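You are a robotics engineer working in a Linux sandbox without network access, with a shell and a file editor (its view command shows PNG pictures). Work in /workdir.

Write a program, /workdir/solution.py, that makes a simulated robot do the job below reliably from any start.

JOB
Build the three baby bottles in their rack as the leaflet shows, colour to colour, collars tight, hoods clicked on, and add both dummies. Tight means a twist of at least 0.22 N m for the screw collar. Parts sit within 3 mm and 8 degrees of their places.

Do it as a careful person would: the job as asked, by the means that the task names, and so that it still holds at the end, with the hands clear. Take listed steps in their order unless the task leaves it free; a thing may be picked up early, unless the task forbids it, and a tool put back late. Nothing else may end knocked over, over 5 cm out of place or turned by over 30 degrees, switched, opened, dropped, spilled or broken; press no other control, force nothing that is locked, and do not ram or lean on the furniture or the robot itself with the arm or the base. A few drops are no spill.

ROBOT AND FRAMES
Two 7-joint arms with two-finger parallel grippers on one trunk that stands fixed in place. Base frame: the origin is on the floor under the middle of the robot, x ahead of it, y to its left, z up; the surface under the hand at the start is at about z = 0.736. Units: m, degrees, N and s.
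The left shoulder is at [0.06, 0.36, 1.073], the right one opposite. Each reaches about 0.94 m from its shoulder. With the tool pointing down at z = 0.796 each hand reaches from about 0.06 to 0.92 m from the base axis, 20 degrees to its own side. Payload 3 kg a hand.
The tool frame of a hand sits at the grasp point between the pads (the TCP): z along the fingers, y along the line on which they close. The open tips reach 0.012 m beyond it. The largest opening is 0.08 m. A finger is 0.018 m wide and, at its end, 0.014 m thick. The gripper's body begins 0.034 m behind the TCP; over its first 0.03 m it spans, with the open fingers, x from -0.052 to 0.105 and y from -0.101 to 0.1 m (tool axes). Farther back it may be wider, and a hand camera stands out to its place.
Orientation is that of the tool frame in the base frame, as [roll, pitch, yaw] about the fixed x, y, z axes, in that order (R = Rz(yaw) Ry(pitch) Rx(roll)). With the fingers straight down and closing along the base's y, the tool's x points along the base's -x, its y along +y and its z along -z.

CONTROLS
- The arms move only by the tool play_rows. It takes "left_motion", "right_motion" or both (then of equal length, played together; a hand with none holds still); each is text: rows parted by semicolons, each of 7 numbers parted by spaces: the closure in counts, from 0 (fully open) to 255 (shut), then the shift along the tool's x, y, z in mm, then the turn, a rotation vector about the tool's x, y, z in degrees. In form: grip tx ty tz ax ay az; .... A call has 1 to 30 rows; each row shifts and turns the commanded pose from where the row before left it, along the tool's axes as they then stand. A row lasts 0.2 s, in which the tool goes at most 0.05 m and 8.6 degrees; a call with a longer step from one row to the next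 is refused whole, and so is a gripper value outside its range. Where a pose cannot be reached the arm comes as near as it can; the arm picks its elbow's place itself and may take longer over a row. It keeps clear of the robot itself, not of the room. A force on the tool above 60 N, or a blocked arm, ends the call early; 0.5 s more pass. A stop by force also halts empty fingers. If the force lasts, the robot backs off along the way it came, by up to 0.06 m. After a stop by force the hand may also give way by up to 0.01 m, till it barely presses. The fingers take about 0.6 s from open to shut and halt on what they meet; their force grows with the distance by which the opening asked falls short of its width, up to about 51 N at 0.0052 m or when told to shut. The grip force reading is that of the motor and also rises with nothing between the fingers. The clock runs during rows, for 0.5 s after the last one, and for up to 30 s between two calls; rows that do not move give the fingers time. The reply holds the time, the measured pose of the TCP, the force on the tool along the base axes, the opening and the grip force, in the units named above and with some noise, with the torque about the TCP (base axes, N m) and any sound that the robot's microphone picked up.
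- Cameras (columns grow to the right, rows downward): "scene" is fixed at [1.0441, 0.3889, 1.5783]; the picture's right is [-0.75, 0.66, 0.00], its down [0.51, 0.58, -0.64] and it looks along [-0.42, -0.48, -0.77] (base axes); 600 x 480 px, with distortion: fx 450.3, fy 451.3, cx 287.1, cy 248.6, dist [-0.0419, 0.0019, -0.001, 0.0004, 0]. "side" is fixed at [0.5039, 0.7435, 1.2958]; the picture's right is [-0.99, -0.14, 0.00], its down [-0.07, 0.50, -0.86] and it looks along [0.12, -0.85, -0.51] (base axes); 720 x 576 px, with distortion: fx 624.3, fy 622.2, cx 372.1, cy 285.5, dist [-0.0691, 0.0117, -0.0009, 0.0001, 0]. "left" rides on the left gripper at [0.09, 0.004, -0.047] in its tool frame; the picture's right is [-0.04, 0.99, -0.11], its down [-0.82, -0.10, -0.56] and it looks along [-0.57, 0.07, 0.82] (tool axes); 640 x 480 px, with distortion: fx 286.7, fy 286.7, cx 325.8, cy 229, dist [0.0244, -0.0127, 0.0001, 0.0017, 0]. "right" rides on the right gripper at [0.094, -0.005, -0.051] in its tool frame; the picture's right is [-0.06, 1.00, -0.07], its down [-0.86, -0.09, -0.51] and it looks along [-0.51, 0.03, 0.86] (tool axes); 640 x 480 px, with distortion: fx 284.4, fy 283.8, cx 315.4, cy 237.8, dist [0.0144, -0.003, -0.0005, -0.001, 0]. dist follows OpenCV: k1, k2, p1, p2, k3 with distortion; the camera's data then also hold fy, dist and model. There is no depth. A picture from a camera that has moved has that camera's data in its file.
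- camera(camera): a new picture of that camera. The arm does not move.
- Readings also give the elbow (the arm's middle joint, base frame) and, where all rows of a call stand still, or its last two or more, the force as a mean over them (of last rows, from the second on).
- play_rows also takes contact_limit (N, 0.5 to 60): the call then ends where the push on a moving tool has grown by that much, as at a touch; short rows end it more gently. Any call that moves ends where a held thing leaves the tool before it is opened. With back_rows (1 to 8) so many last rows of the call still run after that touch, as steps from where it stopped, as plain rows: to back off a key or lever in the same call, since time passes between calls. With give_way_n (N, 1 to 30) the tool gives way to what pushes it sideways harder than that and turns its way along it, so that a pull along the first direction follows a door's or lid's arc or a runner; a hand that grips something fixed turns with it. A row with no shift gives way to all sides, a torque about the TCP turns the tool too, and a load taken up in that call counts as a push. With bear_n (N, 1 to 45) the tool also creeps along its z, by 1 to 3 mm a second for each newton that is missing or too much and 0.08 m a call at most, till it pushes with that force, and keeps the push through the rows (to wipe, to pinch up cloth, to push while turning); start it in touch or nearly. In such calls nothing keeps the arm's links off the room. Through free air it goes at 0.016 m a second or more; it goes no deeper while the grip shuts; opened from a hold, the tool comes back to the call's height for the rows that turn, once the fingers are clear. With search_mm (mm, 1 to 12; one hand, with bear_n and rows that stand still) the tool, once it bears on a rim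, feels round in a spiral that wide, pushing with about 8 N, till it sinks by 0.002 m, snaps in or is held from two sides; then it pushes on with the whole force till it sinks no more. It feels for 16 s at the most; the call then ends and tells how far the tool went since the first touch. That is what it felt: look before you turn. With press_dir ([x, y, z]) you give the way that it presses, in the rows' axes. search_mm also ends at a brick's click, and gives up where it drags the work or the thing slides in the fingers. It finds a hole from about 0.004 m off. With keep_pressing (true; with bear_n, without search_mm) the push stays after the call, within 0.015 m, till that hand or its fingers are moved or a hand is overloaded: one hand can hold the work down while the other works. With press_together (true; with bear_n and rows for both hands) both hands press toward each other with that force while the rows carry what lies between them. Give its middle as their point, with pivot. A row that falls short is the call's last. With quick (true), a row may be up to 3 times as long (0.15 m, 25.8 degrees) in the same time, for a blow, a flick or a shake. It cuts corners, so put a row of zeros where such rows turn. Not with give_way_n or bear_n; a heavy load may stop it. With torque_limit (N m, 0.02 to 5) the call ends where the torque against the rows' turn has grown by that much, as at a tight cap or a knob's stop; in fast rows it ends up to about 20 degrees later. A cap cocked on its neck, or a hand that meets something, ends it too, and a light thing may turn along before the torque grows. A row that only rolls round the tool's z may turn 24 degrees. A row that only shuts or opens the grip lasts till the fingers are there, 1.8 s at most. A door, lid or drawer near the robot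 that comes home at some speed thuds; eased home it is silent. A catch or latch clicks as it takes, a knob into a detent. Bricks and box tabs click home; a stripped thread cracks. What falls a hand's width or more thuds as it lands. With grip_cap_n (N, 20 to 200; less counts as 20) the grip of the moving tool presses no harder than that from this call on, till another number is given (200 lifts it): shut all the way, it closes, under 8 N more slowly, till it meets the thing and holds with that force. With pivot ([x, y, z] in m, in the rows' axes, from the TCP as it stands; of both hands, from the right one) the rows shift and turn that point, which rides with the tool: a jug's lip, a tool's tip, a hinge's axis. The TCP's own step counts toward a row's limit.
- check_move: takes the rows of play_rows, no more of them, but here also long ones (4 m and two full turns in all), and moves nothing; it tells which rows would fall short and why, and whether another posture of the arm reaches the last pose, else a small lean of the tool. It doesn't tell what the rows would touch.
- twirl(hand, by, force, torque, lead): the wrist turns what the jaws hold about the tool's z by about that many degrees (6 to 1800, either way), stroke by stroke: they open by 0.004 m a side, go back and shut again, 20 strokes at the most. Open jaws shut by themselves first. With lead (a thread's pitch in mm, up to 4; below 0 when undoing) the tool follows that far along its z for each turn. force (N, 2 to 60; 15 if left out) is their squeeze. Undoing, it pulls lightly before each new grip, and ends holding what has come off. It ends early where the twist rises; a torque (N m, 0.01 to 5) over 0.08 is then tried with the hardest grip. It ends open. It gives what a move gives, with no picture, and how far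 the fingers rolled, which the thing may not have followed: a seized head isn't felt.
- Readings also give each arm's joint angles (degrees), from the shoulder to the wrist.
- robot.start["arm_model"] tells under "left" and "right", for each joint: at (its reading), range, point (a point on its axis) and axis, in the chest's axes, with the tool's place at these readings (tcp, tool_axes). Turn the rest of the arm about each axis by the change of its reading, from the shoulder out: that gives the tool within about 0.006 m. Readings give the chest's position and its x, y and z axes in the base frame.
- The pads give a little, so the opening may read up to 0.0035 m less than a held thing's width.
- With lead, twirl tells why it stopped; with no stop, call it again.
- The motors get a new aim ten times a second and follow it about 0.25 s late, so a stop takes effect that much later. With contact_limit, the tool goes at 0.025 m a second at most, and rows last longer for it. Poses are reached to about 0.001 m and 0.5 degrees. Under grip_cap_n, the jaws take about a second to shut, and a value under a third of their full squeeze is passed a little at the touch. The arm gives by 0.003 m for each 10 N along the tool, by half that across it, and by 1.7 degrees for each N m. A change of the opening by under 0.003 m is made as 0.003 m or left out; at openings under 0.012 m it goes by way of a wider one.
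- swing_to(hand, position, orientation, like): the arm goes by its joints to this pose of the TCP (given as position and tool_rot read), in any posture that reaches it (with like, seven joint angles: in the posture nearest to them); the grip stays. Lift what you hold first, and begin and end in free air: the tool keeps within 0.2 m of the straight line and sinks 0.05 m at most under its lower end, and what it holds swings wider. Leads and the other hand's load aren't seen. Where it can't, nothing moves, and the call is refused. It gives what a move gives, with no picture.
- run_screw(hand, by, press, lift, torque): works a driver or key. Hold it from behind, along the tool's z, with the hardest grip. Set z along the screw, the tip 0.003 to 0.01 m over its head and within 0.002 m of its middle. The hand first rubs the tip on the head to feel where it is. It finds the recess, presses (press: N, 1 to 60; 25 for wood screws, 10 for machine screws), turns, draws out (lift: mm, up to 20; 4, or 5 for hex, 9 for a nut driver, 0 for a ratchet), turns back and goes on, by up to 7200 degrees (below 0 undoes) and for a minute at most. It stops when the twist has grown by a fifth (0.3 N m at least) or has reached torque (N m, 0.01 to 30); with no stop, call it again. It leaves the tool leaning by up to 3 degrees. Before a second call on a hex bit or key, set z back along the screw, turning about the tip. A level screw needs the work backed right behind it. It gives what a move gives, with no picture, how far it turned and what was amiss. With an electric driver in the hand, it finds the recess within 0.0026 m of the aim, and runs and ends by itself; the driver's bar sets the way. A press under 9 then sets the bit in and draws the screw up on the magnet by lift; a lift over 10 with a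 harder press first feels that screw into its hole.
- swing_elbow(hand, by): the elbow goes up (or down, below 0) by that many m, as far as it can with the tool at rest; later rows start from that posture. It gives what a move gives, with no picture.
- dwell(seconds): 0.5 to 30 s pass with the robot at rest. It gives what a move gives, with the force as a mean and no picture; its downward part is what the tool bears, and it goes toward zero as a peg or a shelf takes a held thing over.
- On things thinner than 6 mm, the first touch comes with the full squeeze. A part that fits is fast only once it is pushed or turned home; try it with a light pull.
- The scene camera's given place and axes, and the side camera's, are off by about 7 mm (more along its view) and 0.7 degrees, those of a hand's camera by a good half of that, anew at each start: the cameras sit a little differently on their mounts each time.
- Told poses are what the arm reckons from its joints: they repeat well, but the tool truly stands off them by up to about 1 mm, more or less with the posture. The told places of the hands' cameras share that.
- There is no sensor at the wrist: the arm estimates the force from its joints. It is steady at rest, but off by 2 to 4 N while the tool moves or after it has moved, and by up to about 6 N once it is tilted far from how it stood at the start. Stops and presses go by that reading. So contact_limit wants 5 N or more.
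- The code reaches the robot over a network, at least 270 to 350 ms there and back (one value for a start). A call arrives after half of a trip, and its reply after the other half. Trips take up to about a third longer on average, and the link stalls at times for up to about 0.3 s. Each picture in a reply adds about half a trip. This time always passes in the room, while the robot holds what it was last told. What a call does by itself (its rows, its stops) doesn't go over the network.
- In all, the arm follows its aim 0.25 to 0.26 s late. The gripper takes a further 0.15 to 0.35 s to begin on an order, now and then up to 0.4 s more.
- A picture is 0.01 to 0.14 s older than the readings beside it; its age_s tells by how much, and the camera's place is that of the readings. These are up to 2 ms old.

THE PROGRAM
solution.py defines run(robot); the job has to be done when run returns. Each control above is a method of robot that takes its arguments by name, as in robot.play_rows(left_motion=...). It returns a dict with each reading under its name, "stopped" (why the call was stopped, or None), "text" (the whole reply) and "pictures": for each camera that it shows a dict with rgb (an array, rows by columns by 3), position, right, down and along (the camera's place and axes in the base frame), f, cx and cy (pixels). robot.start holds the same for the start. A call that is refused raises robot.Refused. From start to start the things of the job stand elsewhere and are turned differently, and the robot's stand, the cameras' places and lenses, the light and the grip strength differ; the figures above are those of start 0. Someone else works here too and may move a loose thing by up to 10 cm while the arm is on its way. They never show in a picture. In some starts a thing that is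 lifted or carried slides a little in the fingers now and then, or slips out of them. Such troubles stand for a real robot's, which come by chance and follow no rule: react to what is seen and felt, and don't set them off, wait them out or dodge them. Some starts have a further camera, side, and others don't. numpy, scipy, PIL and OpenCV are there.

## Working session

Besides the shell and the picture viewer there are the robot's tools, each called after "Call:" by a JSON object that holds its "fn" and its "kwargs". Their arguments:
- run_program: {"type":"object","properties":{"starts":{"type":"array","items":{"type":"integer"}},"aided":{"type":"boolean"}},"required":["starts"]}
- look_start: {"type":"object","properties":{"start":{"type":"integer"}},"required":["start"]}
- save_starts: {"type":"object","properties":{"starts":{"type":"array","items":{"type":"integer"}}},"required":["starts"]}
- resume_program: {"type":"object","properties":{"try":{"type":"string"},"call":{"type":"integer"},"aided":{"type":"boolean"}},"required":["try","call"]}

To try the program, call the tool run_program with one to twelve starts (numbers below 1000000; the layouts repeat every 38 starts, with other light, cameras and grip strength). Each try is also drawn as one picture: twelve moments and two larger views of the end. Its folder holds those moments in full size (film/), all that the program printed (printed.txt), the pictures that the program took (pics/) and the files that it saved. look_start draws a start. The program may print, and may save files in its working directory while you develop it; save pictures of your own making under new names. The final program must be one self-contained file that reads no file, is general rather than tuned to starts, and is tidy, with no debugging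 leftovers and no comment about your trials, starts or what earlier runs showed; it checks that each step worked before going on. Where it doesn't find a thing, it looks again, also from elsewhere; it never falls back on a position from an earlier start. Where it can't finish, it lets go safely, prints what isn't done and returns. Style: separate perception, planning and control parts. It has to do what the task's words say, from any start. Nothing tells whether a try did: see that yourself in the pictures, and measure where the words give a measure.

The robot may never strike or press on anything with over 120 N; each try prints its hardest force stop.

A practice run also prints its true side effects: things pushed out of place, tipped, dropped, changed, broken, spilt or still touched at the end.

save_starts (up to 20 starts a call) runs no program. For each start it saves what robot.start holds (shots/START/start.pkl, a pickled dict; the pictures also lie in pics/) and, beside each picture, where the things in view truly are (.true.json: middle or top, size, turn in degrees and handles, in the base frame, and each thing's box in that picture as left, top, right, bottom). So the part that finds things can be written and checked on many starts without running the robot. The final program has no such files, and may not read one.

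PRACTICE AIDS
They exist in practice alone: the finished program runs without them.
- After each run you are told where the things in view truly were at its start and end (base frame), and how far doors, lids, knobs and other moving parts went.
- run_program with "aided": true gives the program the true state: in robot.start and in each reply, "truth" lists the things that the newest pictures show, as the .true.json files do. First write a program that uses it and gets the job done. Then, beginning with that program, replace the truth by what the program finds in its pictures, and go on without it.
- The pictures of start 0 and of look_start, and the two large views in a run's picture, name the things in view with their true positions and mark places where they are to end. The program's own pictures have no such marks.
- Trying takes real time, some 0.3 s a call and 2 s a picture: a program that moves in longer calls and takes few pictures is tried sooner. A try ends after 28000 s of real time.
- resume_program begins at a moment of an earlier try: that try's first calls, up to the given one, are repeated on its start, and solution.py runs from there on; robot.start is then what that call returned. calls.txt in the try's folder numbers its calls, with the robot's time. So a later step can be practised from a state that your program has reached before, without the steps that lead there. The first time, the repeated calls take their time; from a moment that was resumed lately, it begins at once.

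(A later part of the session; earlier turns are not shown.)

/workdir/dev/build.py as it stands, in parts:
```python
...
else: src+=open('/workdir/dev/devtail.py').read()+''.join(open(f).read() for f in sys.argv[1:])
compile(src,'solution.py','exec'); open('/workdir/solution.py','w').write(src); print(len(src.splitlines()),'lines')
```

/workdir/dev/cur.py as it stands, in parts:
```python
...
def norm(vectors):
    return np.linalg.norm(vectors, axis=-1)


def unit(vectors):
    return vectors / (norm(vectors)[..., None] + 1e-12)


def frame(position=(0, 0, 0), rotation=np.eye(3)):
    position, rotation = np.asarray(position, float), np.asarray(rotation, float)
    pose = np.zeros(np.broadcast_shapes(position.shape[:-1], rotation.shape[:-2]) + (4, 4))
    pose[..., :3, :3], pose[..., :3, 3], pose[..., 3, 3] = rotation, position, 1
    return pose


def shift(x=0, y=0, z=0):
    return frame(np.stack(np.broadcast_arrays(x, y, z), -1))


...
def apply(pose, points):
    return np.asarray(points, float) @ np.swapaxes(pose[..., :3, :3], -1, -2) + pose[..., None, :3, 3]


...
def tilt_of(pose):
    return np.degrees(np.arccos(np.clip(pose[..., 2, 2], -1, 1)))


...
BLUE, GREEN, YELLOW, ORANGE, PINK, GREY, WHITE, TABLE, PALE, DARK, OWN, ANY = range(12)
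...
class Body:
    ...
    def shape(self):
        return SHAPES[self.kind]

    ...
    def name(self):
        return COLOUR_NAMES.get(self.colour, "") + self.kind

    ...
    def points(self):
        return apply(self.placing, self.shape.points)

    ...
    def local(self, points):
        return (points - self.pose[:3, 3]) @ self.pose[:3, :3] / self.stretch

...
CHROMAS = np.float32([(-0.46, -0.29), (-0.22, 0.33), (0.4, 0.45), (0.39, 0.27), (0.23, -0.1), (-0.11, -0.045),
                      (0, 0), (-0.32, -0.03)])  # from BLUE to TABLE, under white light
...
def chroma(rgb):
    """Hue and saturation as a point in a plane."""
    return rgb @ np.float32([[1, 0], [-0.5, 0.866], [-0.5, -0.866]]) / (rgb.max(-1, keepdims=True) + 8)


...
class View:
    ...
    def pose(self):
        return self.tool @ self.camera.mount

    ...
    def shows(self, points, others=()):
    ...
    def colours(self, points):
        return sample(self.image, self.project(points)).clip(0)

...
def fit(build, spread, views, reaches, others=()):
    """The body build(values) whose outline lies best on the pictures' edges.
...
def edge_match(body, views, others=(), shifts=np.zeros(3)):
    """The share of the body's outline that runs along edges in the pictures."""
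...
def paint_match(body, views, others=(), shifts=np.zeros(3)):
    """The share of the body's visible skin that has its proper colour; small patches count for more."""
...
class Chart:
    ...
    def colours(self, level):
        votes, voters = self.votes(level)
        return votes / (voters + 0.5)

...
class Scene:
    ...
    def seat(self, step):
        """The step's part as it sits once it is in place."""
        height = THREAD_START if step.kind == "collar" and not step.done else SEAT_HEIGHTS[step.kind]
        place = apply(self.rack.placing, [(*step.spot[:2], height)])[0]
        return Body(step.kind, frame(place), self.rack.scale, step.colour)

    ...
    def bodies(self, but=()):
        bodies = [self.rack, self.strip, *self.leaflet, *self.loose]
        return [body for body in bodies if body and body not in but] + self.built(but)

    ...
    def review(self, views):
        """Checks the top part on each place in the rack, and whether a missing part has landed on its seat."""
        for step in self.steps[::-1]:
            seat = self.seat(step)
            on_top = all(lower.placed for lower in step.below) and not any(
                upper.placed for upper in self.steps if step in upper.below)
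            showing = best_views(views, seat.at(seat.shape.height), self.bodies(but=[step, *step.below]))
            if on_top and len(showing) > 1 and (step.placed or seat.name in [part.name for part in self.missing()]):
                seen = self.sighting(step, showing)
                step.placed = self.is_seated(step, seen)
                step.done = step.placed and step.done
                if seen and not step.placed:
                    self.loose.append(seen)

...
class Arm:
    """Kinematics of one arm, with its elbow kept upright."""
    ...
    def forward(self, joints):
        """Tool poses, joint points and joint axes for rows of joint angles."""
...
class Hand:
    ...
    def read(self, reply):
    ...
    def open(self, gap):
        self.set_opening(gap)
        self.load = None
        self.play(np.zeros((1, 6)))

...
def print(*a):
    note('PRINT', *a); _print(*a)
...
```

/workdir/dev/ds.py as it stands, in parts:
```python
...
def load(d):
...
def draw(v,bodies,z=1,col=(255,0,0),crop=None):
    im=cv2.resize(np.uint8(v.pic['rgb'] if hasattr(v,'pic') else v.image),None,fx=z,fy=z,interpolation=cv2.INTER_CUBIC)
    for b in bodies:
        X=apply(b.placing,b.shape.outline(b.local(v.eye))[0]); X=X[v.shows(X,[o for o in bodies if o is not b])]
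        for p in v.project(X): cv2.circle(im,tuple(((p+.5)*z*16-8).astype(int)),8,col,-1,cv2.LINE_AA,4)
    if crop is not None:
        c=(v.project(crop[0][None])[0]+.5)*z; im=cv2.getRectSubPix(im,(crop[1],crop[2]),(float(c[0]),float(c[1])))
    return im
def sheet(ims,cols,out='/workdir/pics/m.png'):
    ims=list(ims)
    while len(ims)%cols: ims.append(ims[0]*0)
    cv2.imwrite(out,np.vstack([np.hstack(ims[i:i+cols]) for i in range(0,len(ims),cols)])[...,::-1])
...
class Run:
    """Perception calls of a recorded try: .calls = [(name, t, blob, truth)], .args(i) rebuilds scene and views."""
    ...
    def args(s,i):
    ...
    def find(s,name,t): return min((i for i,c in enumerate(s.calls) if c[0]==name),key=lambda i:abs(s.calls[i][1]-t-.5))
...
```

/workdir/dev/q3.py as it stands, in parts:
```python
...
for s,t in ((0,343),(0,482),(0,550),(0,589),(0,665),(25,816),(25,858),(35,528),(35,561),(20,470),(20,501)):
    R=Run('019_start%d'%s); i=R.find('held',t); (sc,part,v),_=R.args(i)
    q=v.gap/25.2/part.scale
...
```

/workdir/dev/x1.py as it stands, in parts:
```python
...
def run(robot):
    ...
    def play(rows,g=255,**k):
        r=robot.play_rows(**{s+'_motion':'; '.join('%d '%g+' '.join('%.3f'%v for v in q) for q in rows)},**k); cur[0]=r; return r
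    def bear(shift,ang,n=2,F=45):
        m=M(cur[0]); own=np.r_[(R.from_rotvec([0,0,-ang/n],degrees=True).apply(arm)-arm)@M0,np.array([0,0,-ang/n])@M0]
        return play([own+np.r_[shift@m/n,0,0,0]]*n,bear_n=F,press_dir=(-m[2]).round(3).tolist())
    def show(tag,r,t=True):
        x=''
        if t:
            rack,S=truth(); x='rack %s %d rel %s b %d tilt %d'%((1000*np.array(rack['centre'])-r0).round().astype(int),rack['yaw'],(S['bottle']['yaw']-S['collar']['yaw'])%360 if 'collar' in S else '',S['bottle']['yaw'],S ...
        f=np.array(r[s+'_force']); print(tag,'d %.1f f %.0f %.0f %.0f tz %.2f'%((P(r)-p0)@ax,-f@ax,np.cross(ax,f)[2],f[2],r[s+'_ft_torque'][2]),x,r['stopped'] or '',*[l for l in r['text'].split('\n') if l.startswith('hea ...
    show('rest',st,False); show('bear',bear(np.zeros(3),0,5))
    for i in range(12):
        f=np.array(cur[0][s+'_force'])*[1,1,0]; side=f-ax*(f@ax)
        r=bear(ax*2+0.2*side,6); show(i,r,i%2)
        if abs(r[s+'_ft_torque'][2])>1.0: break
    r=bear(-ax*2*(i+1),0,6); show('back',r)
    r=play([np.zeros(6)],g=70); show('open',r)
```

View /workdir/pics/m.png

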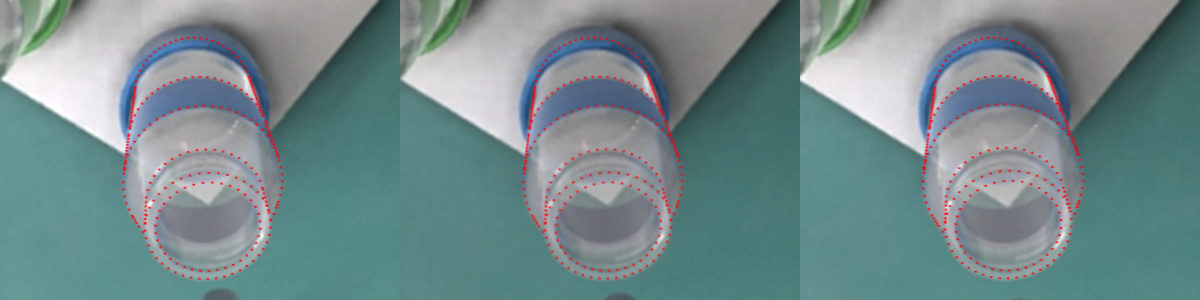

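```bash
cd /workdir/dev; export OMP_NUM_THREADS=1 OPENBLAS_NUM_THREADS=1; cat > q2.py <<'E'
from ds import *
for s in (0,25,35,20):
    R=Run('019_start%d'%s); n={}
    for i,c in enumerate(R.calls):
        if c[0]=='sighting':
            a,k=R.args(i); sc,step,V=a[:3]
            if step.kind=='bottle' and n.setdefault(step.colour,0)<2:
                n[step.colour]+=1
                b=sc.seat(step); o=[*sc.bodies(but=[step]),*(a[3] if len(a)>3 else [])]; v=V[0]
                facing=(b.shape.normals*unit(b.local(v.eye)-b.shape.points)).sum(1)
                m=np.flatnonzero((facing>.1)&(b.shape.paints==OWN)); m=m[v.shows(b.points[m],[b,*o])]
                ch=chroma(v.colours(b.points[m])*v.camera.gains)
                print(s,b.name[:3],len(m),'%.2f %.2f %.2f'%(facing[m].mean(),edge_match(b,V,o),paint_match(b,V,o)),np.median(ch,0).round(2),CHROMAS[b.colour],v.camera.chromas[TABLE])
E
python3 q2.py
```

```text
0 blu 56 0.32 0.36 0.76 [-0.36 -0.29] [-0.46 -0.29] [-0.34 -0.07]
0 gre 59 0.31 0.36 0.81 [-0.19  0.21] [-0.22  0.33] [-0.34 -0.07]
0 yel 54 0.30 0.42 0.58 [0.3  0.36] [0.4  0.45] [-0.34 -0.07]
0 blu 50 0.26 0.43 0.65 [-0.31 -0.26] [-0.46 -0.29] [-0.34 -0.07]
0 gre 54 0.22 0.38 0.75 [-0.14  0.25] [-0.22  0.33] [-0.33 -0.03]
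0 yel 30 0.34 0.23 0.74 [0.35 0.37] [0.4  0.45] [-0.33 -0.03]
25 blu 55 0.32 0.50 0.73 [-0.32 -0.21] [-0.46 -0.29] [-0.36  0.01]
25 gre 55 0.31 0.52 0.87 [-0.14  0.24] [-0.22  0.33] [-0.36  0.01]
25 yel 55 0.32 0.58 0.38 [0.34 0.34] [0.4  0.45] [-0.36  0.01]
25 blu 55 0.25 0.63 0.27 [-0.26 -0.19] [-0.46 -0.29] [-0.36  0.01]
25 gre 55 0.27 0.30 0.70 [-0.13  0.22] [-0.22  0.33] [-0.34  0.  ]
35 gre 59 0.32 0.42 0.91 [-0.16  0.31] [-0.22  0.33] [-0.41 -0.13]
35 yel 50 0.23 0.44 0.54 [0.33 0.37] [0.4  0.45] [-0.41 -0.13]
35 gre 55 0.27 0.44 0.84 [-0.16  0.29] [-0.22  0.33] [-0.41 -0.13]
35 yel 55 0.26 0.48 0.69 [0.36 0.4 ] [0.4  0.45] [-0.41 -0.13]
20 blu 60 0.31 0.50 0.62 [-0.36 -0.23] [-0.46 -0.29] [-0.3  -0.08]
20 gre 54 0.30 0.62 0.97 [-0.16  0.28] [-0.22  0.33] [-0.3  -0.08]
20 yel 52 0.30 0.57 0.65 [0.36 0.38] [0.4  0.45] [-0.3  -0.08]
20 blu 52 0.27 0.57 0.37 [-0.3 -0.2] [-0.46 -0.29] [-0.3  -0.08]
20 gre 60 0.29 0.61 0.90 [-0.15  0.28] [-0.22  0.33] [-0.3  -0.08]
```

```bash
cd /workdir/dev; export OMP_NUM_THREADS=1 OPENBLAS_NUM_THREADS=1; cat > q2.py <<'E'
from ds import *
for d in sorted(glob.glob('/workdir/runs/01[789]*')):
    try: st,rec=pickle.load(open(d+'/rec.pkl','rb'))
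    except Exception: continue
    A={s:Arm(st,s) for s in('left','right')}
    for n,k,r in rec:
        if r and 'would meet' in r['text']:
            S={}
            for s in A:
                t,p,a=A[s].forward(np.array([r[s+'_joint angles']])); c=[p[0,1]-[0,0,0],p[0,3],p[0,4],p[0,6],t[0,:3,3]]
                S[s]=[np.linspace(c[i],c[i+1],20) for i in range(4)]
            D=np.array([[norm(a[:,None]-b).min() for b in S['left']] for a in S['right']])
            print(d[-7:],int(r['time_s']),r['text'].split('would meet')[1][:14],D.round().astype(int).tolist(),S['right'][2][0].round().astype(int).tolist(),S['right'][3][-1].round().astype(int).tolist())
    if '35' in d[-2:] and '019' in d: print(S['left'][2][0],S['left'][3][-1],A['left'].points.round())
for n,k,r in pickle.load(open('/workdir/runs/019_start20/rec.pkl','rb'))[1]:
    if n=='swing_to': print(np.round(k['like']),r is not None)
E
python3 q2.py | cut -c1-200; grep -E "SWING|REFUS|>>" ../runs/019_start20/notes.txt | cut -c1-220 | head -8;  grep -E -B1 "REFUS" ../runs/019_start35/notes.txt | cut -c1-220 | head -4
```

```text
start35 217  the other arm [[547, 550, 646, 686], [269, 386, 414, 374], [246, 386, 409, 346], [247, 447, 415, 346]] [215, 145, 1118] [319, 220, 932]
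start35 230  the other arm [[504, 513, 614, 649], [264, 434, 458, 403], [259, 446, 458, 400], [274, 523, 489, 411]] [213, 148, 1037] [303, 219, 843]
start35 242  the other arm [[531, 533, 658, 706], [264, 368, 415, 381], [231, 368, 399, 335], [231, 421, 400, 335]] [195, 142, 1138] [305, 220, 958]
start35 243  the other arm [[531, 533, 658, 706], [264, 369, 416, 382], [231, 369, 400, 336], [231, 421, 401, 336]] [195, 141, 1137] [305, 220, 957]
start35 247  the other arm [[501, 510, 613, 648], [263, 434, 460, 404], [259, 447, 460, 402], [277, 525, 491, 413]] [211, 149, 1034] [306, 218, 842]
start35 298  the other arm [[474, 474, 634, 690], [275, 348, 411, 375], [259, 349, 406, 344], [260, 424, 412, 344]] [224, 137, 1125] [328, 207, 938]
start35 320  the other arm [[473, 473, 626, 681], [270, 347, 404, 366], [254, 349, 402, 342], [255, 427, 411, 342]] [227, 146, 1121] [318, 213, 926]
start35 322  the other arm [[473, 473, 626, 681], [270, 347, 404, 365], [253, 348, 401, 341], [255, 426, 410, 341]] [227, 147, 1121] [319, 214, 927]
start35 342  the other arm [[465, 465, 631, 689], [264, 342, 412, 376], [240, 344, 408, 346], [241, 418, 414, 346]] [214, 142, 1122] [293, 215, 925]
start35 363  the other arm [[462, 462, 633, 692], [257, 336, 413, 378], [230, 338, 409, 347], [230, 411, 414, 347]] [204, 142, 1126] [273, 217, 925]
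start35 368  the other arm [[473, 473, 648, 709], [252, 310, 398, 376], [216, 310, 391, 332], [216, 377, 393, 332]] [196, 141, 1159] [254, 218, 955]
start35 373  the other arm [[462, 462, 633, 692], [243, 306, 384, 357], [211, 306, 384, 335], [211, 387, 399, 335]] [203, 159, 1154] [225, 217, 938]
[ 293.55  424.07 1429.52] [ 372.05  466.5  1223.02] [[  60.  360. 1073.]
 [  60.  360. 1073.]
 [-159.  366. 1301.]
 [ -99.  366. 1358.]
 [ 284.  362. 1272.]
 [ 284.  362. 1272.]
 [ 372.  360. 1166.]]
[ 14.  12.   0. 130.   8.  37. -80.] True
[   6.   71.    0.   53.  -10.   12. -168.] False
[   8.   47.    0.   71.   -4.   42. -169.] False
[   9.   45.    0.   77.   -5.   39. -168.] False
[   9.   42.    0.   81.   -5.   37. -167.] False
[   6.   71.    0.   53.  -10.   12. -168.] False
[   8.   47.    0.   70.   -4.   43. -169.] False
[   9.   45.    0.   76.   -5.   39. -168.] False
[   9.   42.    0.   81.   -5.   37. -167.] False
[   6.   71.    0.   53.  -10.   12. -168.] False
[   8.   47.    0.   70.   -4.   43. -169.] False
[   9.   45.    0.   76.   -5.   39. -168.] False
[   9.   42.    0.   81.   -5.   37. -167.] False
[   6.   71.    0.   53.  -10.   12. -168.] False
[   8.   47.    0.   70.   -4.   43. -169.] False
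[   9.   45.    0.   76.   -5.   39. -168.] False
[   9.   42.    0.   81.   -5.   37. -167.] False
[   6.   71.    0.   53.  -10.   12. -168.] False
[   8.   47.    0.   70.   -4.   43. -169.] False
[   9.   45.    0.   76.   -5.   39. -168.] False
[   9.   43.    0.   80.   -5.   37. -167.] False
[   6.   71.    0.   53.  -10.   12. -168.] False
[   8.   47.    0.   70.   -4.   43. -169.] False
[   9.   45.    0.   76.   -5.   39. -168.] False
[   9.   42.    0.   81.   -5.   37. -167.] False
[ 34.  36.   0.  95. -20.  34.  49.] True
[  27.   38.    0.   89.  -15.   37. -142.] True
 162  SWING 1.70 [-33.3 17.8 46.8 129.6 -13.0 37.4 -65.0]
 330  SWING 5.85 [161.0 -84.9 -122.4 48.1 -89.7 31.1 -142.3]
 330 REFUSED swing_to it found no way there; nothing moved
 336  SWING 0.66 [151.4 -68.4 -112.6 67.3 -72.8 62.2 -144.7]
 336 REFUSED swing_to it found no way there; nothing moved
 341  SWING 0.85 [150.0 -66.9 -114.0 72.1 -72.7 60.4 -141.4]
 341 REFUSED swing_to it found no way there; nothing moved
 346  SWING 0.88 [147.9 -65.9 -113.0 76.3 -73.0 59.8 -139.8]
 298  SWING 113.9 [61.5 21.9 11.4 113.3 -56.9 51.6 -61.3]
 298 REFUSED swing_to it found no way there; nothing moved
--
 322  SWING 104.5 [58.6 24.1 14.9 110.9 -51.2 52.6 -50.1]
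```

```bash
cd /workdir/dev; cat > q2.py <<'E'
import pickle,numpy as np,glob
st,rec=pickle.load(open('/workdir/runs/019_start20/rec.pkl','rb'))
print(st['arm_model']['right']['range'])
last=None
for n,k,r in rec:
    if r and n!='camera' and (280<r['time_s']<337 or 425<r['time_s']):
        q=np.array(r['right_joint angles'])
        if last is None or abs(q-last).max()>14:
            print(int(r['time_s']),n[:4],k.get('right_motion','').count(';')+1,q.round().astype(int).tolist(),(np.array(r['right_position'])*1000).astype(int).tolist(),np.round(r['right_tool_rot']).astype(int).tolist(),r['right_elbow'])
        last=q
        if r['time_s']>800: break
for d in sorted(glob.glob('/workdir/runs/01[79]*')):
    st,rec=pickle.load(open(d+'/rec.pkl','rb'))
    Q=np.array([[r[s+'_joint angles'] for s in('left','right')] for n,k,r in rec if r and n!='camera'])
    print(d[-11:],np.percentile(abs(Q[:,:,2]).max(1),[50,90,99,100]).round(),sum(n=='swing_to' for n,k,r in rec))
E
python3 q2.py
```

```text
[[-164.0, 164.0], [-99.0, 99.0], [-164.0, 164.0], [6.0, 174.0], [-164.0, 164.0], [-33.0, 179.0], [-209.0, 119.0]]
281 play 1 [54, -53, -33, 132, -26, 96, 29] [391, -360, 1223] [180, 0, -180] [-0.0292, -0.5558, 1.318]
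328 play 30 [154, -72, -118, 60, -82, 44, -118] [930, -278, 957] [-163, -34, -29] [0.3732, -0.4332, 1.1321]
330 play 8 [161, -85, -122, 48, -90, 31, -142] [947, -256, 860] [-180, -44, 3] [0.3839, -0.3981, 1.057]
336 play 3 [151, -68, -113, 67, -73, 62, -145] [869, -248, 957] [180, -20, 0] [0.3649, -0.44, 1.1601]
426 play 5 [161, -86, -121, 47, -91, 32, -142] [949, -258, 863] [-180, -44, 2] [0.3841, -0.396, 1.055]
432 play 3 [151, -69, -112, 67, -74, 63, -145] [871, -251, 957] [180, -20, 0] [0.366, -0.44, 1.1561]
450 play 28 [50, -51, -31, 132, -24, 95, 27] [390, -360, 1224] [-180, 0, 180] [-0.0381, -0.5407, 1.3269]
/017_start0 [22. 32. 43. 57.] 2
017_start22 [24. 34. 41. 55.] 2
017_start25 [20. 34. 43. 58.] 3
017_start32 [17. 27. 41. 61.] 2
/019_start0 [18. 31. 38. 44.] 0
019_start20 [ 31. 111. 122. 122.] 27
019_start25 [25. 36. 53. 89.] 8
019_start35 [14. 27. 38. 50.] 12
```

```bash
cd /workdir; grep -h -E "held .*(hood|collar|dummy)" runs/019_start*/notes.txt | cut -c1-110; grep -A8 " shift " runs/019_start20/notes.txt | cut -c1-120;  grep " shift " runs/019_start*/notes.txt; grep -h -E "dummy [12]|sight dummy" runs/019_start*/notes.txt | grep -v PRINT | cut -c1-100 | head -20
```

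```text
 873  held blue collar [0.1 -0.6 -0.1] [-0.5 -0.0] 0.52 0.66 true[1.3 0.5 -1.0] t0
 877  held blue collar [0.1 0.0 -0.0] [-0.0 0.0] 0.52 0.66 true[1.3 0.7 0.0] t1
1029  held green collar [0.0 -0.8 0.4] [-0.8 -0.0] 0.45 0.60 true[-0.5 0.1 0.1] t0
1032  held green collar [0.0 0.0 -0.0] [0.0 -0.1] 0.50 0.61 true[-0.1 -0.4 0.5] t1
1187  held blue hood [-1.1 -0.6 1.8] [8.9 0.4] 0.41 0.49 true[1.2 0.6 -3.0] t0
1193  held blue hood [-0.0 -0.1 0.0] [-1.0 -0.3] 0.40 0.49 true[1.5 0.3 -3.1] t9
1252  held green hood [-0.1 -0.2 0.9] [-1.3 -0.2] 0.33 0.41 true[0.2 0.0 -0.9] t0
1255  held green hood [-0.8 -0.7 1.3] [13.2 0.7] 0.34 0.42 true[1.3 1.0 -2.3] t1
1262  held green hood [-0.4 -0.1 0.5] [1.0 -0.4] 0.42 0.49 true[1.4 0.8 -3.3] t12
1326  held dummy [0.8 -0.7 -0.6] [-2.6 -0.6] 0.41 0.42 true[-0.9 1.1 1.2] t1
1330  held dummy [-0.2 0.0 0.3] [0.7 -0.1] 0.41 0.42 true[-0.3 0.6 0.7] t3
1361  held dummy [-1.3 -0.3 1.3] [-2.8 -0.9] 0.37 0.37 true[0.4 0.5 -0.1] t1
1365  held dummy [0.0 -0.1 0.0] [-0.0 -0.3] 0.37 0.38 true[0.2 0.4 -0.3] t3
 537  held blue collar [0.1 0.3 -0.0] [-0.3 0.1] 0.53 0.66 true[0.7 0.1 1.7] t0
 540  held blue collar [0.0 -0.0 -0.0] [-0.0 -0.0] 0.51 0.65 true[0.1 0.7 1.8] t0
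 759  held green collar [1.2 0.2 -0.7] [-0.5 0.1] 0.38 0.53 true[-0.4 0.1 1.4] t0
 762  held green collar [-0.0 0.0 -0.0] [-0.0 -0.1] 0.37 0.51 true[-0.3 0.3 1.4] t1
 975  held blue hood [-2.5 -0.1 2.2] [10.4 -1.2] 0.38 0.44 true[1.9 -0.3 -2.2] t1
 979  held blue hood [-0.1 -0.0 0.3] [-2.2 1.0] 0.41 0.47 true[1.8 0.1 -2.7] t0
1034  held blue hood [-1.7 -0.0 1.5] [11.5 -1.1] 0.37 0.43 true[2.0 -0.1 -2.7] t0
1039  held blue hood [-0.1 0.1 0.2] [-2.3 0.8] 0.38 0.44 true[2.0 -0.4 -2.7] t1
1101  held blue hood [-1.8 -0.3 1.4] [9.4 -0.5] 0.37 0.44 true[2.0 -0.6 -2.2] t0
1106  held blue hood [-0.0 0.0 0.1] [-1.0 -0.1] 0.36 0.42 true[2.2 -0.6 -2.7] t0
1157  held blue hood [0.0 -1.0 0.1] [-0.2 0.3] 0.38 0.47 true[0.0 0.6 -0.9] t0
1159  held blue hood [0.0 -0.1 -0.2] [0.4 0.5] 0.42 0.51 true[0.1 -0.0 -0.9] t1
1411  held dummy [-0.1 -0.1 -0.2] [0.2 -1.3] 0.40 0.43 true[0.8 -0.2 0.1] t1
1454  held dummy [0.1 0.2 0.0] [-0.3 0.4] 0.37 0.37 true[0.4 -0.4 0.8] t0
1459  held dummy [0.0 0.0 -0.0] [-0.1 -0.1] 0.34 0.35 true[0.6 -0.7 0.8] t1
 894  held blue collar [0.1 -0.3 -0.8] [-0.2 0.0] 0.49 0.63 true[1.4 -0.2 1.1] t0
 896  held blue collar [0.1 0.0 -0.0] [-0.1 -0.0] 0.50 0.64 true[0.4 -0.3 1.4] t0
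1055  held green collar [0.1 -0.1 -0.3] [-0.3 -0.1] 0.52 0.59 true[0.0 0.5 0.4] t0
1057  held green collar [0.0 0.0 -0.0] [-0.0 0.0] 0.55 0.62 true[0.3 0.4 0.3] t0
1232  held blue hood [-0.0 -1.1 -0.1] [-0.6 1.0] 0.46 0.52 true[0.3 1.3 0.6] t0
1234  held blue hood [-0.0 -0.0 0.1] [-0.3 0.2] 0.45 0.50 true[-0.3 0.9 -0.2] t1
1288  held green hood [-0.2 -1.0 0.3] [-1.9 1.7] 0.50 0.53 true[1.4 0.9 -0.1] t1
1292  held green hood [-0.0 0.0 0.2] [-0.6 0.9] 0.50 0.53 true[0.8 0.3 -0.4] t3
1308  held green hood [0.4 1.0 -0.5] [3.4 -1.5] 0.58 0.59 true[0.2 0.0 -0.9] t3
1311  held green hood [-0.0 -0.2 0.0] [-0.4 -1.5] 0.59 0.60 true[0.8 -0.2 -0.9] t3
1371  held dummy [1.7 -0.2 -1.9] [1.5 -0.1] 0.31 0.33 true[-0.2 0.1 1.8] t1
1376  held dummy [0.6 -0.0 -0.1] [2.3 -0.1] 0.41 0.45 true[-0.9 -0.2 1.6] t2
1378  held dummy [0.6 -0.0 -0.7] [-2.2 -0.2] 0.35 0.37 true[-1.4 0.2 2.7] t5
1410  held dummy [-0.4 0.2 -0.1] [-3.5 -1.0] 0.42 0.44 true[1.8 0.5 -0.2] t1
1413  held dummy [-0.1 0.0 0.0] [0.2 -0.2] 0.37 0.39 true[1.3 -0.0 0.2] t4
 629  held green collar [-0.0 -0.6 0.7] [-0.9 -0.0] 0.49 0.56 true[1.2 -0.3 -1.4] t1
 633  held green collar [-0.1 0.0 0.0] [0.0 -0.2] 0.55 0.58 true[1.5 0.0 -1.6] t1
 779  held yellow collar [0.0 0.5 0.7] [-0.5 -0.0] 0.42 0.59 
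 781  held yellow collar [0.0 -0.0 0.0] [-0.1 0.1] 0.42 0.58 
 928  held green hood [-1.3 -0.5 2.7] [7.1 -0.1] 0.48 0.52 true[2.8 0.2 -4.5] t0
 936  held green hood [-0.1 -0.2 -0.8] [-7.3 -0.4] 0.42 0.49 true[4.0 0.7 -3.4] t7
 938  held green hood [0.1 0.1 0.8] [7.0 0.3] 0.47 0.54 true[3.7 0.7 -4.7] t0
 942  held green hood [-0.2 -0.1 -0.8] [-6.9 -0.1] 0.42 0.49 true[3.8 0.3 -3.4] t7
1003  held yellow hood [-1.3 0.7 1.1] [-0.1 0.2] 0.40 0.56 
1007  held yellow hood [0.0 -0.4 -0.0] [0.0 0.4] 0.39 0.54 
1068  held dummy [0.3 -0.1 1.6] [2.8 -2.0] 0.37 0.38 true[1.7 0.0 -1.4] t1
1070  held dummy [-0.8 0.1 0.4] [-5.2 0.2] 0.46 0.48 true[2.2 -0.2 -2.4] t3
1074  held dummy [-0.0 -0.1 0.1] [0.0 -0.1] 0.42 0.43 true[2.6 0.1 -2.0] t3
1113  held dummy [-0.6 -0.8 3.0] [0.8 0.8] 0.40 0.45 true[1.3 -0.7 -1.7] t65
1152  held dummy [-0.8 -0.5 1.2] [2.3 -0.2] 0.40 0.43 true[0.3 0.5 0.1] t0
1193  held dummy [0.6 0.2 -0.6] [-2.0 0.7] 0.39 0.42 true[0.6 -1.5 -0.4] t1
1196  held dummy [-0.2 -0.1 0.2] [0.5 -0.0] 0.39 0.40 true[1.0 -0.8 -0.5] t2
 887 shift 227.8 124.0 86.5 78.7 84.7 122.8 175.2 312.6
 912  rack [0.0 0.2 -0.3 0.0] 0.58
 912  aim bottle [-1.2 0.3 0.0] 0.58 0.63 true[0.8 0.8 0.2] t0
 943  rack [-0.6 -0.2 -2.0 0.2] 0.02
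 943  rack [1.5 -2.3 0.0 3.3] 0.45
 943  sight green collar [-0.8 0.3 -0.4] 1.74 0.04 true[19.2 -0.9 3.0] t11
 943  sight blue collar [0.8 -0.0 1.5] 0.16 0.45 true[-1.1 1.0 -0.9] t0
 943  sight teat [-2.6 0.8 -0.8] 4.48 0.01 true[25.9 -2.4 3.3] t11
 943  sight vent [1.6 -0.3 -0.3] 2.17 0.01 true[14.7 -0.3 2.6] t11
runs/019_start0/notes.txt:1150 shift 44.5
runs/019_start20/notes.txt: 887 shift 227.8 124.0 86.5 78.7 84.7 122.8 175.2 312.6
runs/019_start25/notes.txt:1201 shift 39.8
runs/019_start35/notes.txt: 899 shift 55.8
1306 dummy 1 right 27.3 lean -20
1338  sight dummy [0.4 0.0 -0.1] 2.57 0.51 true[-0.1 0.8 -0.0] t0
1338 dummy 2 right 33.6 lean -5
1374  sight dummy [0.0 -0.0 0.1] 1.90 0.54 true[0.3 0.4 -0.2] t0
1422 dummy 2 left 23.3 lean -5
1468  sight dummy [1.1 0.8 1.1] 0.91 0.48 true[-1.4 -0.2 -2.3] t0
1345 dummy 1 left 39.3 lean -28
1388  sight dummy [0.0 0.3 0.7] 0.80 0.43 true[0.2 -0.8 -1.9] t0
1388 dummy 2 left 44.3 lean -20
1425  sight dummy [0.2 0.5 0.2] 0.87 0.48 true[0.0 0.2 -1.5] t0
1041 dummy 1 right 29.4 lean -20
1082  sight dummy [0.0 0.2 0.0] 1.75 0.53 true[1.3 -2.9 0.6] t0
1162 dummy 2 left 40.1 lean -10
1207  sight dummy [1.4 -0.1 1.1] 0.67 0.50 true[-1.0 0.7 -1.4] t0
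```

```bash
cd /workdir/dev && export OMP_NUM_THREADS=1 OPENBLAS_NUM_THREADS=1 && cat > q3.py <<'E'
from ds import *
@dataclass(eq=False)
class B2(Body):
    s3: object=None
    @property
    def stretch(self): return self.scale*self.s3
ims=[]
for s,t in ((0,1187),(0,1252),(20,975),(20,1157),(25,1232),(25,1288),(35,928),(35,1003),(0,873),(25,894)):
    R=Run('019_start%d'%s); i=R.find('held',t); (sc,part,v),_=R.args(i)
    q=v.gap/44.8/part.scale
    def build(x):
        s3=np.array([1+x[0],q+x[1],1+x[2]])
        return B2(part.kind,part.pose@shift(0,x[3],-x[2]*12),part.scale,part.colour,1,s3)
    b=fit(build,[.2,.2,.2,2],[v],(3,2.5,1.5,.8,.4,.4))
    print(s,t,part.kind,'gap/w %.3f'%q,b.s3.round(3).tolist(),(b.s3[1]*44.8*part.scale-v.gap).round(2),edge_match(b,[v]).round(2),paint_match(b,[v]).round(2))
    if t in(1187,975,928): ims.append(draw(v,[b],1.5,col=(255,0,0),crop=(part.centre,400,340)))
sheet(ims,3)
E
python3 q3.py
```

```text
0 1187 hood gap/w 0.927 [1.046, 0.94, 0.989] 0.55 0.6 0.82
0 1252 hood gap/w 0.927 [1.062, 0.939, 0.983] 0.53 0.54 0.82
20 975 hood gap/w 0.937 [1.033, 0.941, 0.988] 0.16 0.55 0.85
20 1157 hood gap/w 0.937 [1.026, 0.946, 0.999] 0.41 0.58 0.86
25 1232 hood gap/w 0.924 [0.995, 0.941, 1.014] 0.73 0.67 0.92
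25 1288 hood gap/w 0.917 [1.007, 0.941, 1.018] 1.03 0.63 0.98
35 928 hood gap/w 0.945 [1.126, 0.953, 0.939] 0.31 0.57 0.89
35 1003 hood gap/w 0.952 [1.045, 0.954, 0.981] 0.08 0.65 0.72
0 873 collar gap/w 0.954 [0.992, 1.0, 1.011] 2.02 0.65 0.78
25 894 collar gap/w 0.970 [0.972, 1.0, 1.063] 1.32 0.63 0.79
```

View /workdir/pics/m.png

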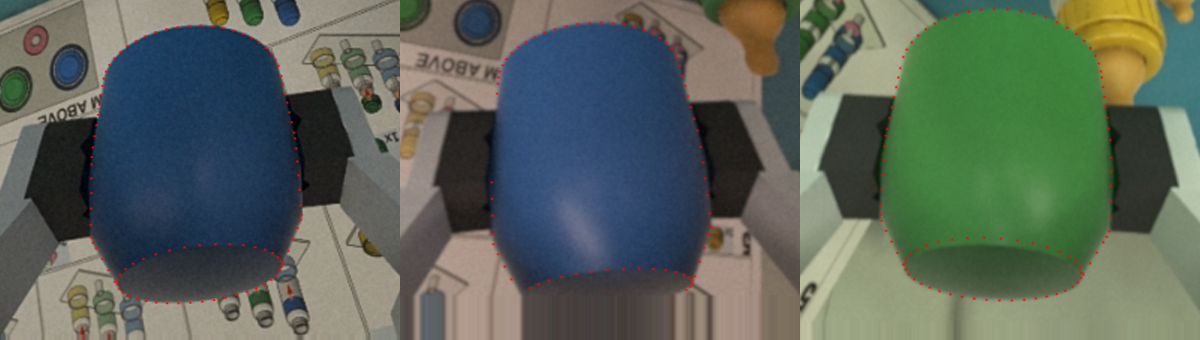

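```bash
cd /workdir/dev && export OMP_NUM_THREADS=1 OPENBLAS_NUM_THREADS=1 && cat > q3.py <<'E'
from ds import *
def pose(r,s): return frame(1000*np.array(r[s+'_position']),Rotation.from_euler('xyz',r[s+'_tool_rot'],degrees=True).as_matrix())
for s,k in ((25,.973),(20,1.045),(0,.994),(35,.963)):
    st,rec=pickle.load(open('/workdir/runs/019_start%d/rec.pkl'%s,'rb')); T=[]; prev=None
    for n,a,r in rec:
        if not r: continue
        T=r.get('truth') or T
        if n=='camera': continue
        h='left' if 'left_motion' in a else 'right'
        if a.get('bear_n')==18 and a[h+'_motion'].split()[-1] not in('0.000',):
            for t in T:
                c=1000*np.array(t['centre'])+[0,0,18.4*k]
                p0,p1=(apply(np.linalg.inv(pose(x,h)),[c])[0] for x in (prev,r))
                if 'teat' in t['name'] and 50<norm(p0[:2])<120 and c[2]>850: print(s,int(r['time_s']),h[0],'az %d -> %d'%tuple(np.degrees(np.arctan2(p[1],p[0])) for p in(p0,p1)),'z %.1f %.1f'%(p0[2],p1[2]),'tilt',t['tilt'],int(180-tilt_of(pose(r,h))))
        prev=r
E
python3 q3.py; ls ../runs/021_start20/pics | tr '\n' ' '
```

```text
25 924 l az -27 -> 153 z -24.4 -25.7 tilt 0 0
25 940 l az -27 -> 152 z -26.3 -28.4 tilt 0 0
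25 954 l az -27 -> 152 z -27.0 -29.2 tilt 0 0
25 967 l az -27 -> 152 z -30.2 -31.3 tilt 0 0
25 1096 l az -108 -> 20 z -24.4 -27.3 tilt 0 0
25 1111 l az -108 -> 21 z -28.5 -29.8 tilt 0 0
25 1128 l az -108 -> 21 z -30.2 -32.0 tilt 0 0
25 1144 l az -108 -> 21 z -31.6 -30.7 tilt 0 0
20 568 l az 136 -> 27 z -11.4 -40.6 tilt 0 10
20 583 l az 137 -> 27 z -12.7 -42.1 tilt 0 10
20 600 l az 137 -> 27 z -14.5 -43.8 tilt 0 10
20 617 l az 137 -> 28 z -14.7 -44.3 tilt 0 10
20 632 l az 137 -> 28 z -16.3 -45.3 tilt 0 10
20 648 l az 139 -> 29 z -16.8 -45.8 tilt 0 10
20 666 l az 137 -> 27 z -17.6 -44.8 tilt 0 10
20 798 l az -32 -> 87 z -23.7 -26.5 tilt 0 0
20 815 l az -32 -> 87 z -27.4 -30.2 tilt 0 0
20 830 l az -32 -> 87 z -29.5 -31.9 tilt 0 0
0 911 l az -25 -> 94 z -26.7 -29.6 tilt 1 0
0 927 l az -24 -> 95 z -29.4 -32.3 tilt 0 0
0 943 l az -24 -> 95 z -32.0 -32.7 tilt 0 0
0 1062 r az -34 -> 84 z -25.3 -28.7 tilt 0 0
0 1077 r az -35 -> 83 z -27.8 -30.7 tilt 0 0
0 1091 r az -34 -> 84 z -31.4 -31.9 tilt 0 0
35 661 r az -85 -> 33 z -25.3 -28.8 tilt 0 0
35 676 r az -86 -> 32 z -28.9 -31.2 tilt 0 0
35 692 r az -85 -> 33 z -32.5 -32.8 tilt 0 0
35 809 l az -24 -> 94 z -24.7 -27.2 tilt 0 0
35 824 l az -24 -> 95 z -26.6 -28.9 tilt 0 0
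35 840 l az -25 -> 94 z -30.0 -29.9 tilt 0 0
396_scene.json 396_scene.png 397_left.json 397_left.png 399_scene.json 399_scene.png 400_left.json 400_left.png 403_scene.json 403_scene.png 404_left.json 404_left.png 407_scene.json 407_scene.png 408_left.json 408_left.png 411_scene.json 411_scene.png 412_left.json 412_left.png 415_scene.json 415_scene.png 416_left.json 416_left.png 419_scene.json 419_scene.png 420_left.json 420_left.png 423_scene.json 423_scene.png 424_left.json 424_left.png 426_scene.json 426_scene.png 427_left.json 427_left.png 429_scene.json 429_scene.png 430_left.json 430_left.png 
```

```bash
cd /workdir && python3 - <<'E'
s=open('dev/x1.py').read()
s=s[:s.index("    show('rest'")]+'''    def sh(tag,r,t=False): show('%s z %.1f gap %.1f'%(tag,P(r)[2]-p0[2],1000*r[s+'_finger_gap']),r,t)
    for up in (10.5,9.3,7.5):
        play([np.zeros(6)],g=80); m=M(cur[0]); play([np.r_[np.array([0,0,30*(up<10)])@m,0,0,-24*(up<10)/3]/[3,3,3,1,1,1]]*3,g=80)
        for _ in range(2): play([np.r_[(p0+[0,0,up]-P(cur[0]))@M(cur[0]),0,0,0]],g=80)
        sh('shut',play([np.zeros(6)],grip_cap_n=200)); sh('bear',bear(np.zeros(3),0,5))
        for i in range(4): sh(i,bear(ax*3,6),i==3)
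    play([np.zeros(6)],g=80); sh('open',cur[0]); play([np.r_[0,0,-20,0,0,0]]*3,g=80)
'''
open('solution.py','w').write(s)
E
```

```text
(no output)
```

Call:
{"fn": "resume_program", "kwargs": {"try": "019_start25", "call": 467, "aided": true}}

```text
start 25: the program ran to its end; ended at 1029 s after 40 calls; force stops 0; side effects: the hand isn't clear of baby teat1; picture: runs/022_start25/film.png
truly, at the start (base frame, m): bottle rack middle [0.593, 0.279, 0.764], turned -171.0 degrees; baby bottle middle [0.454, 0.373, 0.798], turned -25.0 degrees; air vent middle [0.573, -0.028, 0.776], turned 36.0 degrees; bottle teat middle [0.52, 0.64, 0.765], turned 19.0 degrees; baby bottle middle [0.559, 0.573, 0.798], turned 110.0 degrees; air vent middle [0.81, 0.177, 0.776], turned -65.0 degrees; bottle teat middle [0.664, 0.514, 0.765], turned 174.0 degrees; baby bottle middle [0.795, 0.575, 0.798], turned -92.0 degrees; air vent middle [0.819, -0.242, 0.776], turned -54.0 degrees; bottle teat middle [0.541, 0.375, 0.765], turned 143.0 degrees; baby dummy middle [0.873, 0.095, 0.768], turned 94.0 degrees; baby dummy middle [0.757, -0.159, 0.768], turned 56.0 degrees; screw collar middle [0.589, -0.181, 0.759], turned 118.0 degrees; bottle hood middle [0.732, -0.089, 0.766], turned -37.0 degrees; screw collar middle [0.845, -0.31, 0.759], turned 172.0 degrees; bottle hood middle [0.66, -0.133, 0.766], turned 144.0 degrees
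truly, at the end (base frame, m): bottle rack middle [0.594, 0.279, 0.764], turned -171.0 degrees; baby bottle middle [0.683, 0.272, 0.805], turned -177.0 degrees; air vent middle [0.569, -0.022, 0.758], turned 36.0 degrees; bottle teat middle [0.597, 0.261, 0.878], turned -22.0 degrees; baby bottle middle [0.597, 0.26, 0.805], turned 81.0 degrees; air vent middle [0.684, 0.273, 0.842], turned 161.0 degrees; bottle teat middle [0.684, 0.273, 0.878], turned 1.0 degrees; baby bottle middle [0.51, 0.245, 0.805], turned -122.0 degrees; air vent middle [0.597, 0.26, 0.842], turned -33.0 degrees; bottle teat middle [0.541, 0.375, 0.765], turned 143.0 degrees; baby dummy middle [0.873, 0.095, 0.768], turned 94.0 degrees; baby dummy middle [0.757, -0.159, 0.768], turned 56.0 degrees; screw collar middle [0.683, 0.272, 0.857], turned 119.0 degrees; bottle hood middle [0.732, -0.089, 0.766], turned -37.0 degrees; screw collar middle [0.845, -0.31, 0.759], turned 172.0 degrees; bottle hood middle [0.66, -0.133, 0.766], turned 144.0 degrees
[0.249, 0.119, 0.035] -171.0
shut z 10.3 gap 35.8 d -0.3 f 0 -0 -1 tz 0.10  
bear z 9.6 gap 35.8 d -2.9 f -12 -3 44 tz 0.08  
0 z 9.7 gap 35.8 d -1.6 f -7 -4 44 tz 0.49  
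1 z 10.0 gap 35.8 d -0.5 f 0 -2 42 tz 0.20  
2 z 9.6 gap 35.8 d 0.8 f 4 -2 45 tz 0.37  
3 z 10.0 gap 35.8 d 2.7 f 6 -0 44 tz 0.28 rack [1 1 0] -171 rel 64.0 b -144 tilt 1 
shut z 9.6 gap 36.7 d 0.1 f -1 -0 -2 tz -0.07  
bear z 9.5 gap 36.7 d -3.4 f -10 -3 45 tz -0.02  
0 z 9.4 gap 36.7 d -1.5 f -6 -2 44 tz 0.33  
1 z 9.4 gap 36.7 d -1.3 f 1 -2 42 tz 0.19  
2 z 9.4 gap 36.7 d 0.8 f 7 -0 42 tz 0.14  
3 z 9.3 gap 36.7 d 2.5 f 9 -1 44 tz 0.38 rack [1 0 0] -171 rel 64.0 b -164 tilt 1 
shut z 7.9 gap 41.7 d -0.2 f -0 1 -1 tz -0.07  
bear z 8.0 gap 41.7 d -4.3 f -8 -2 42 tz -0.08  
0 z 4.7 gap 41.4 d -1.4 f -5 -2 42 tz 0.00  
1 z 3.3 gap 41.2 d -1.2 f 2 -1 40 tz 0.15  
2 z 3.2 gap 41.2 d 0.1 f 6 1 44 tz 0.22  
3 z 3.2 gap 41.2 d 1.9 f 10 1 44 tz 0.25 rack [1 0 0] -171 rel 64.0 b -179 tilt 1 
open z 3.3 gap 55.2 d 2.1 f -1 1 -1 tz -0.08
```

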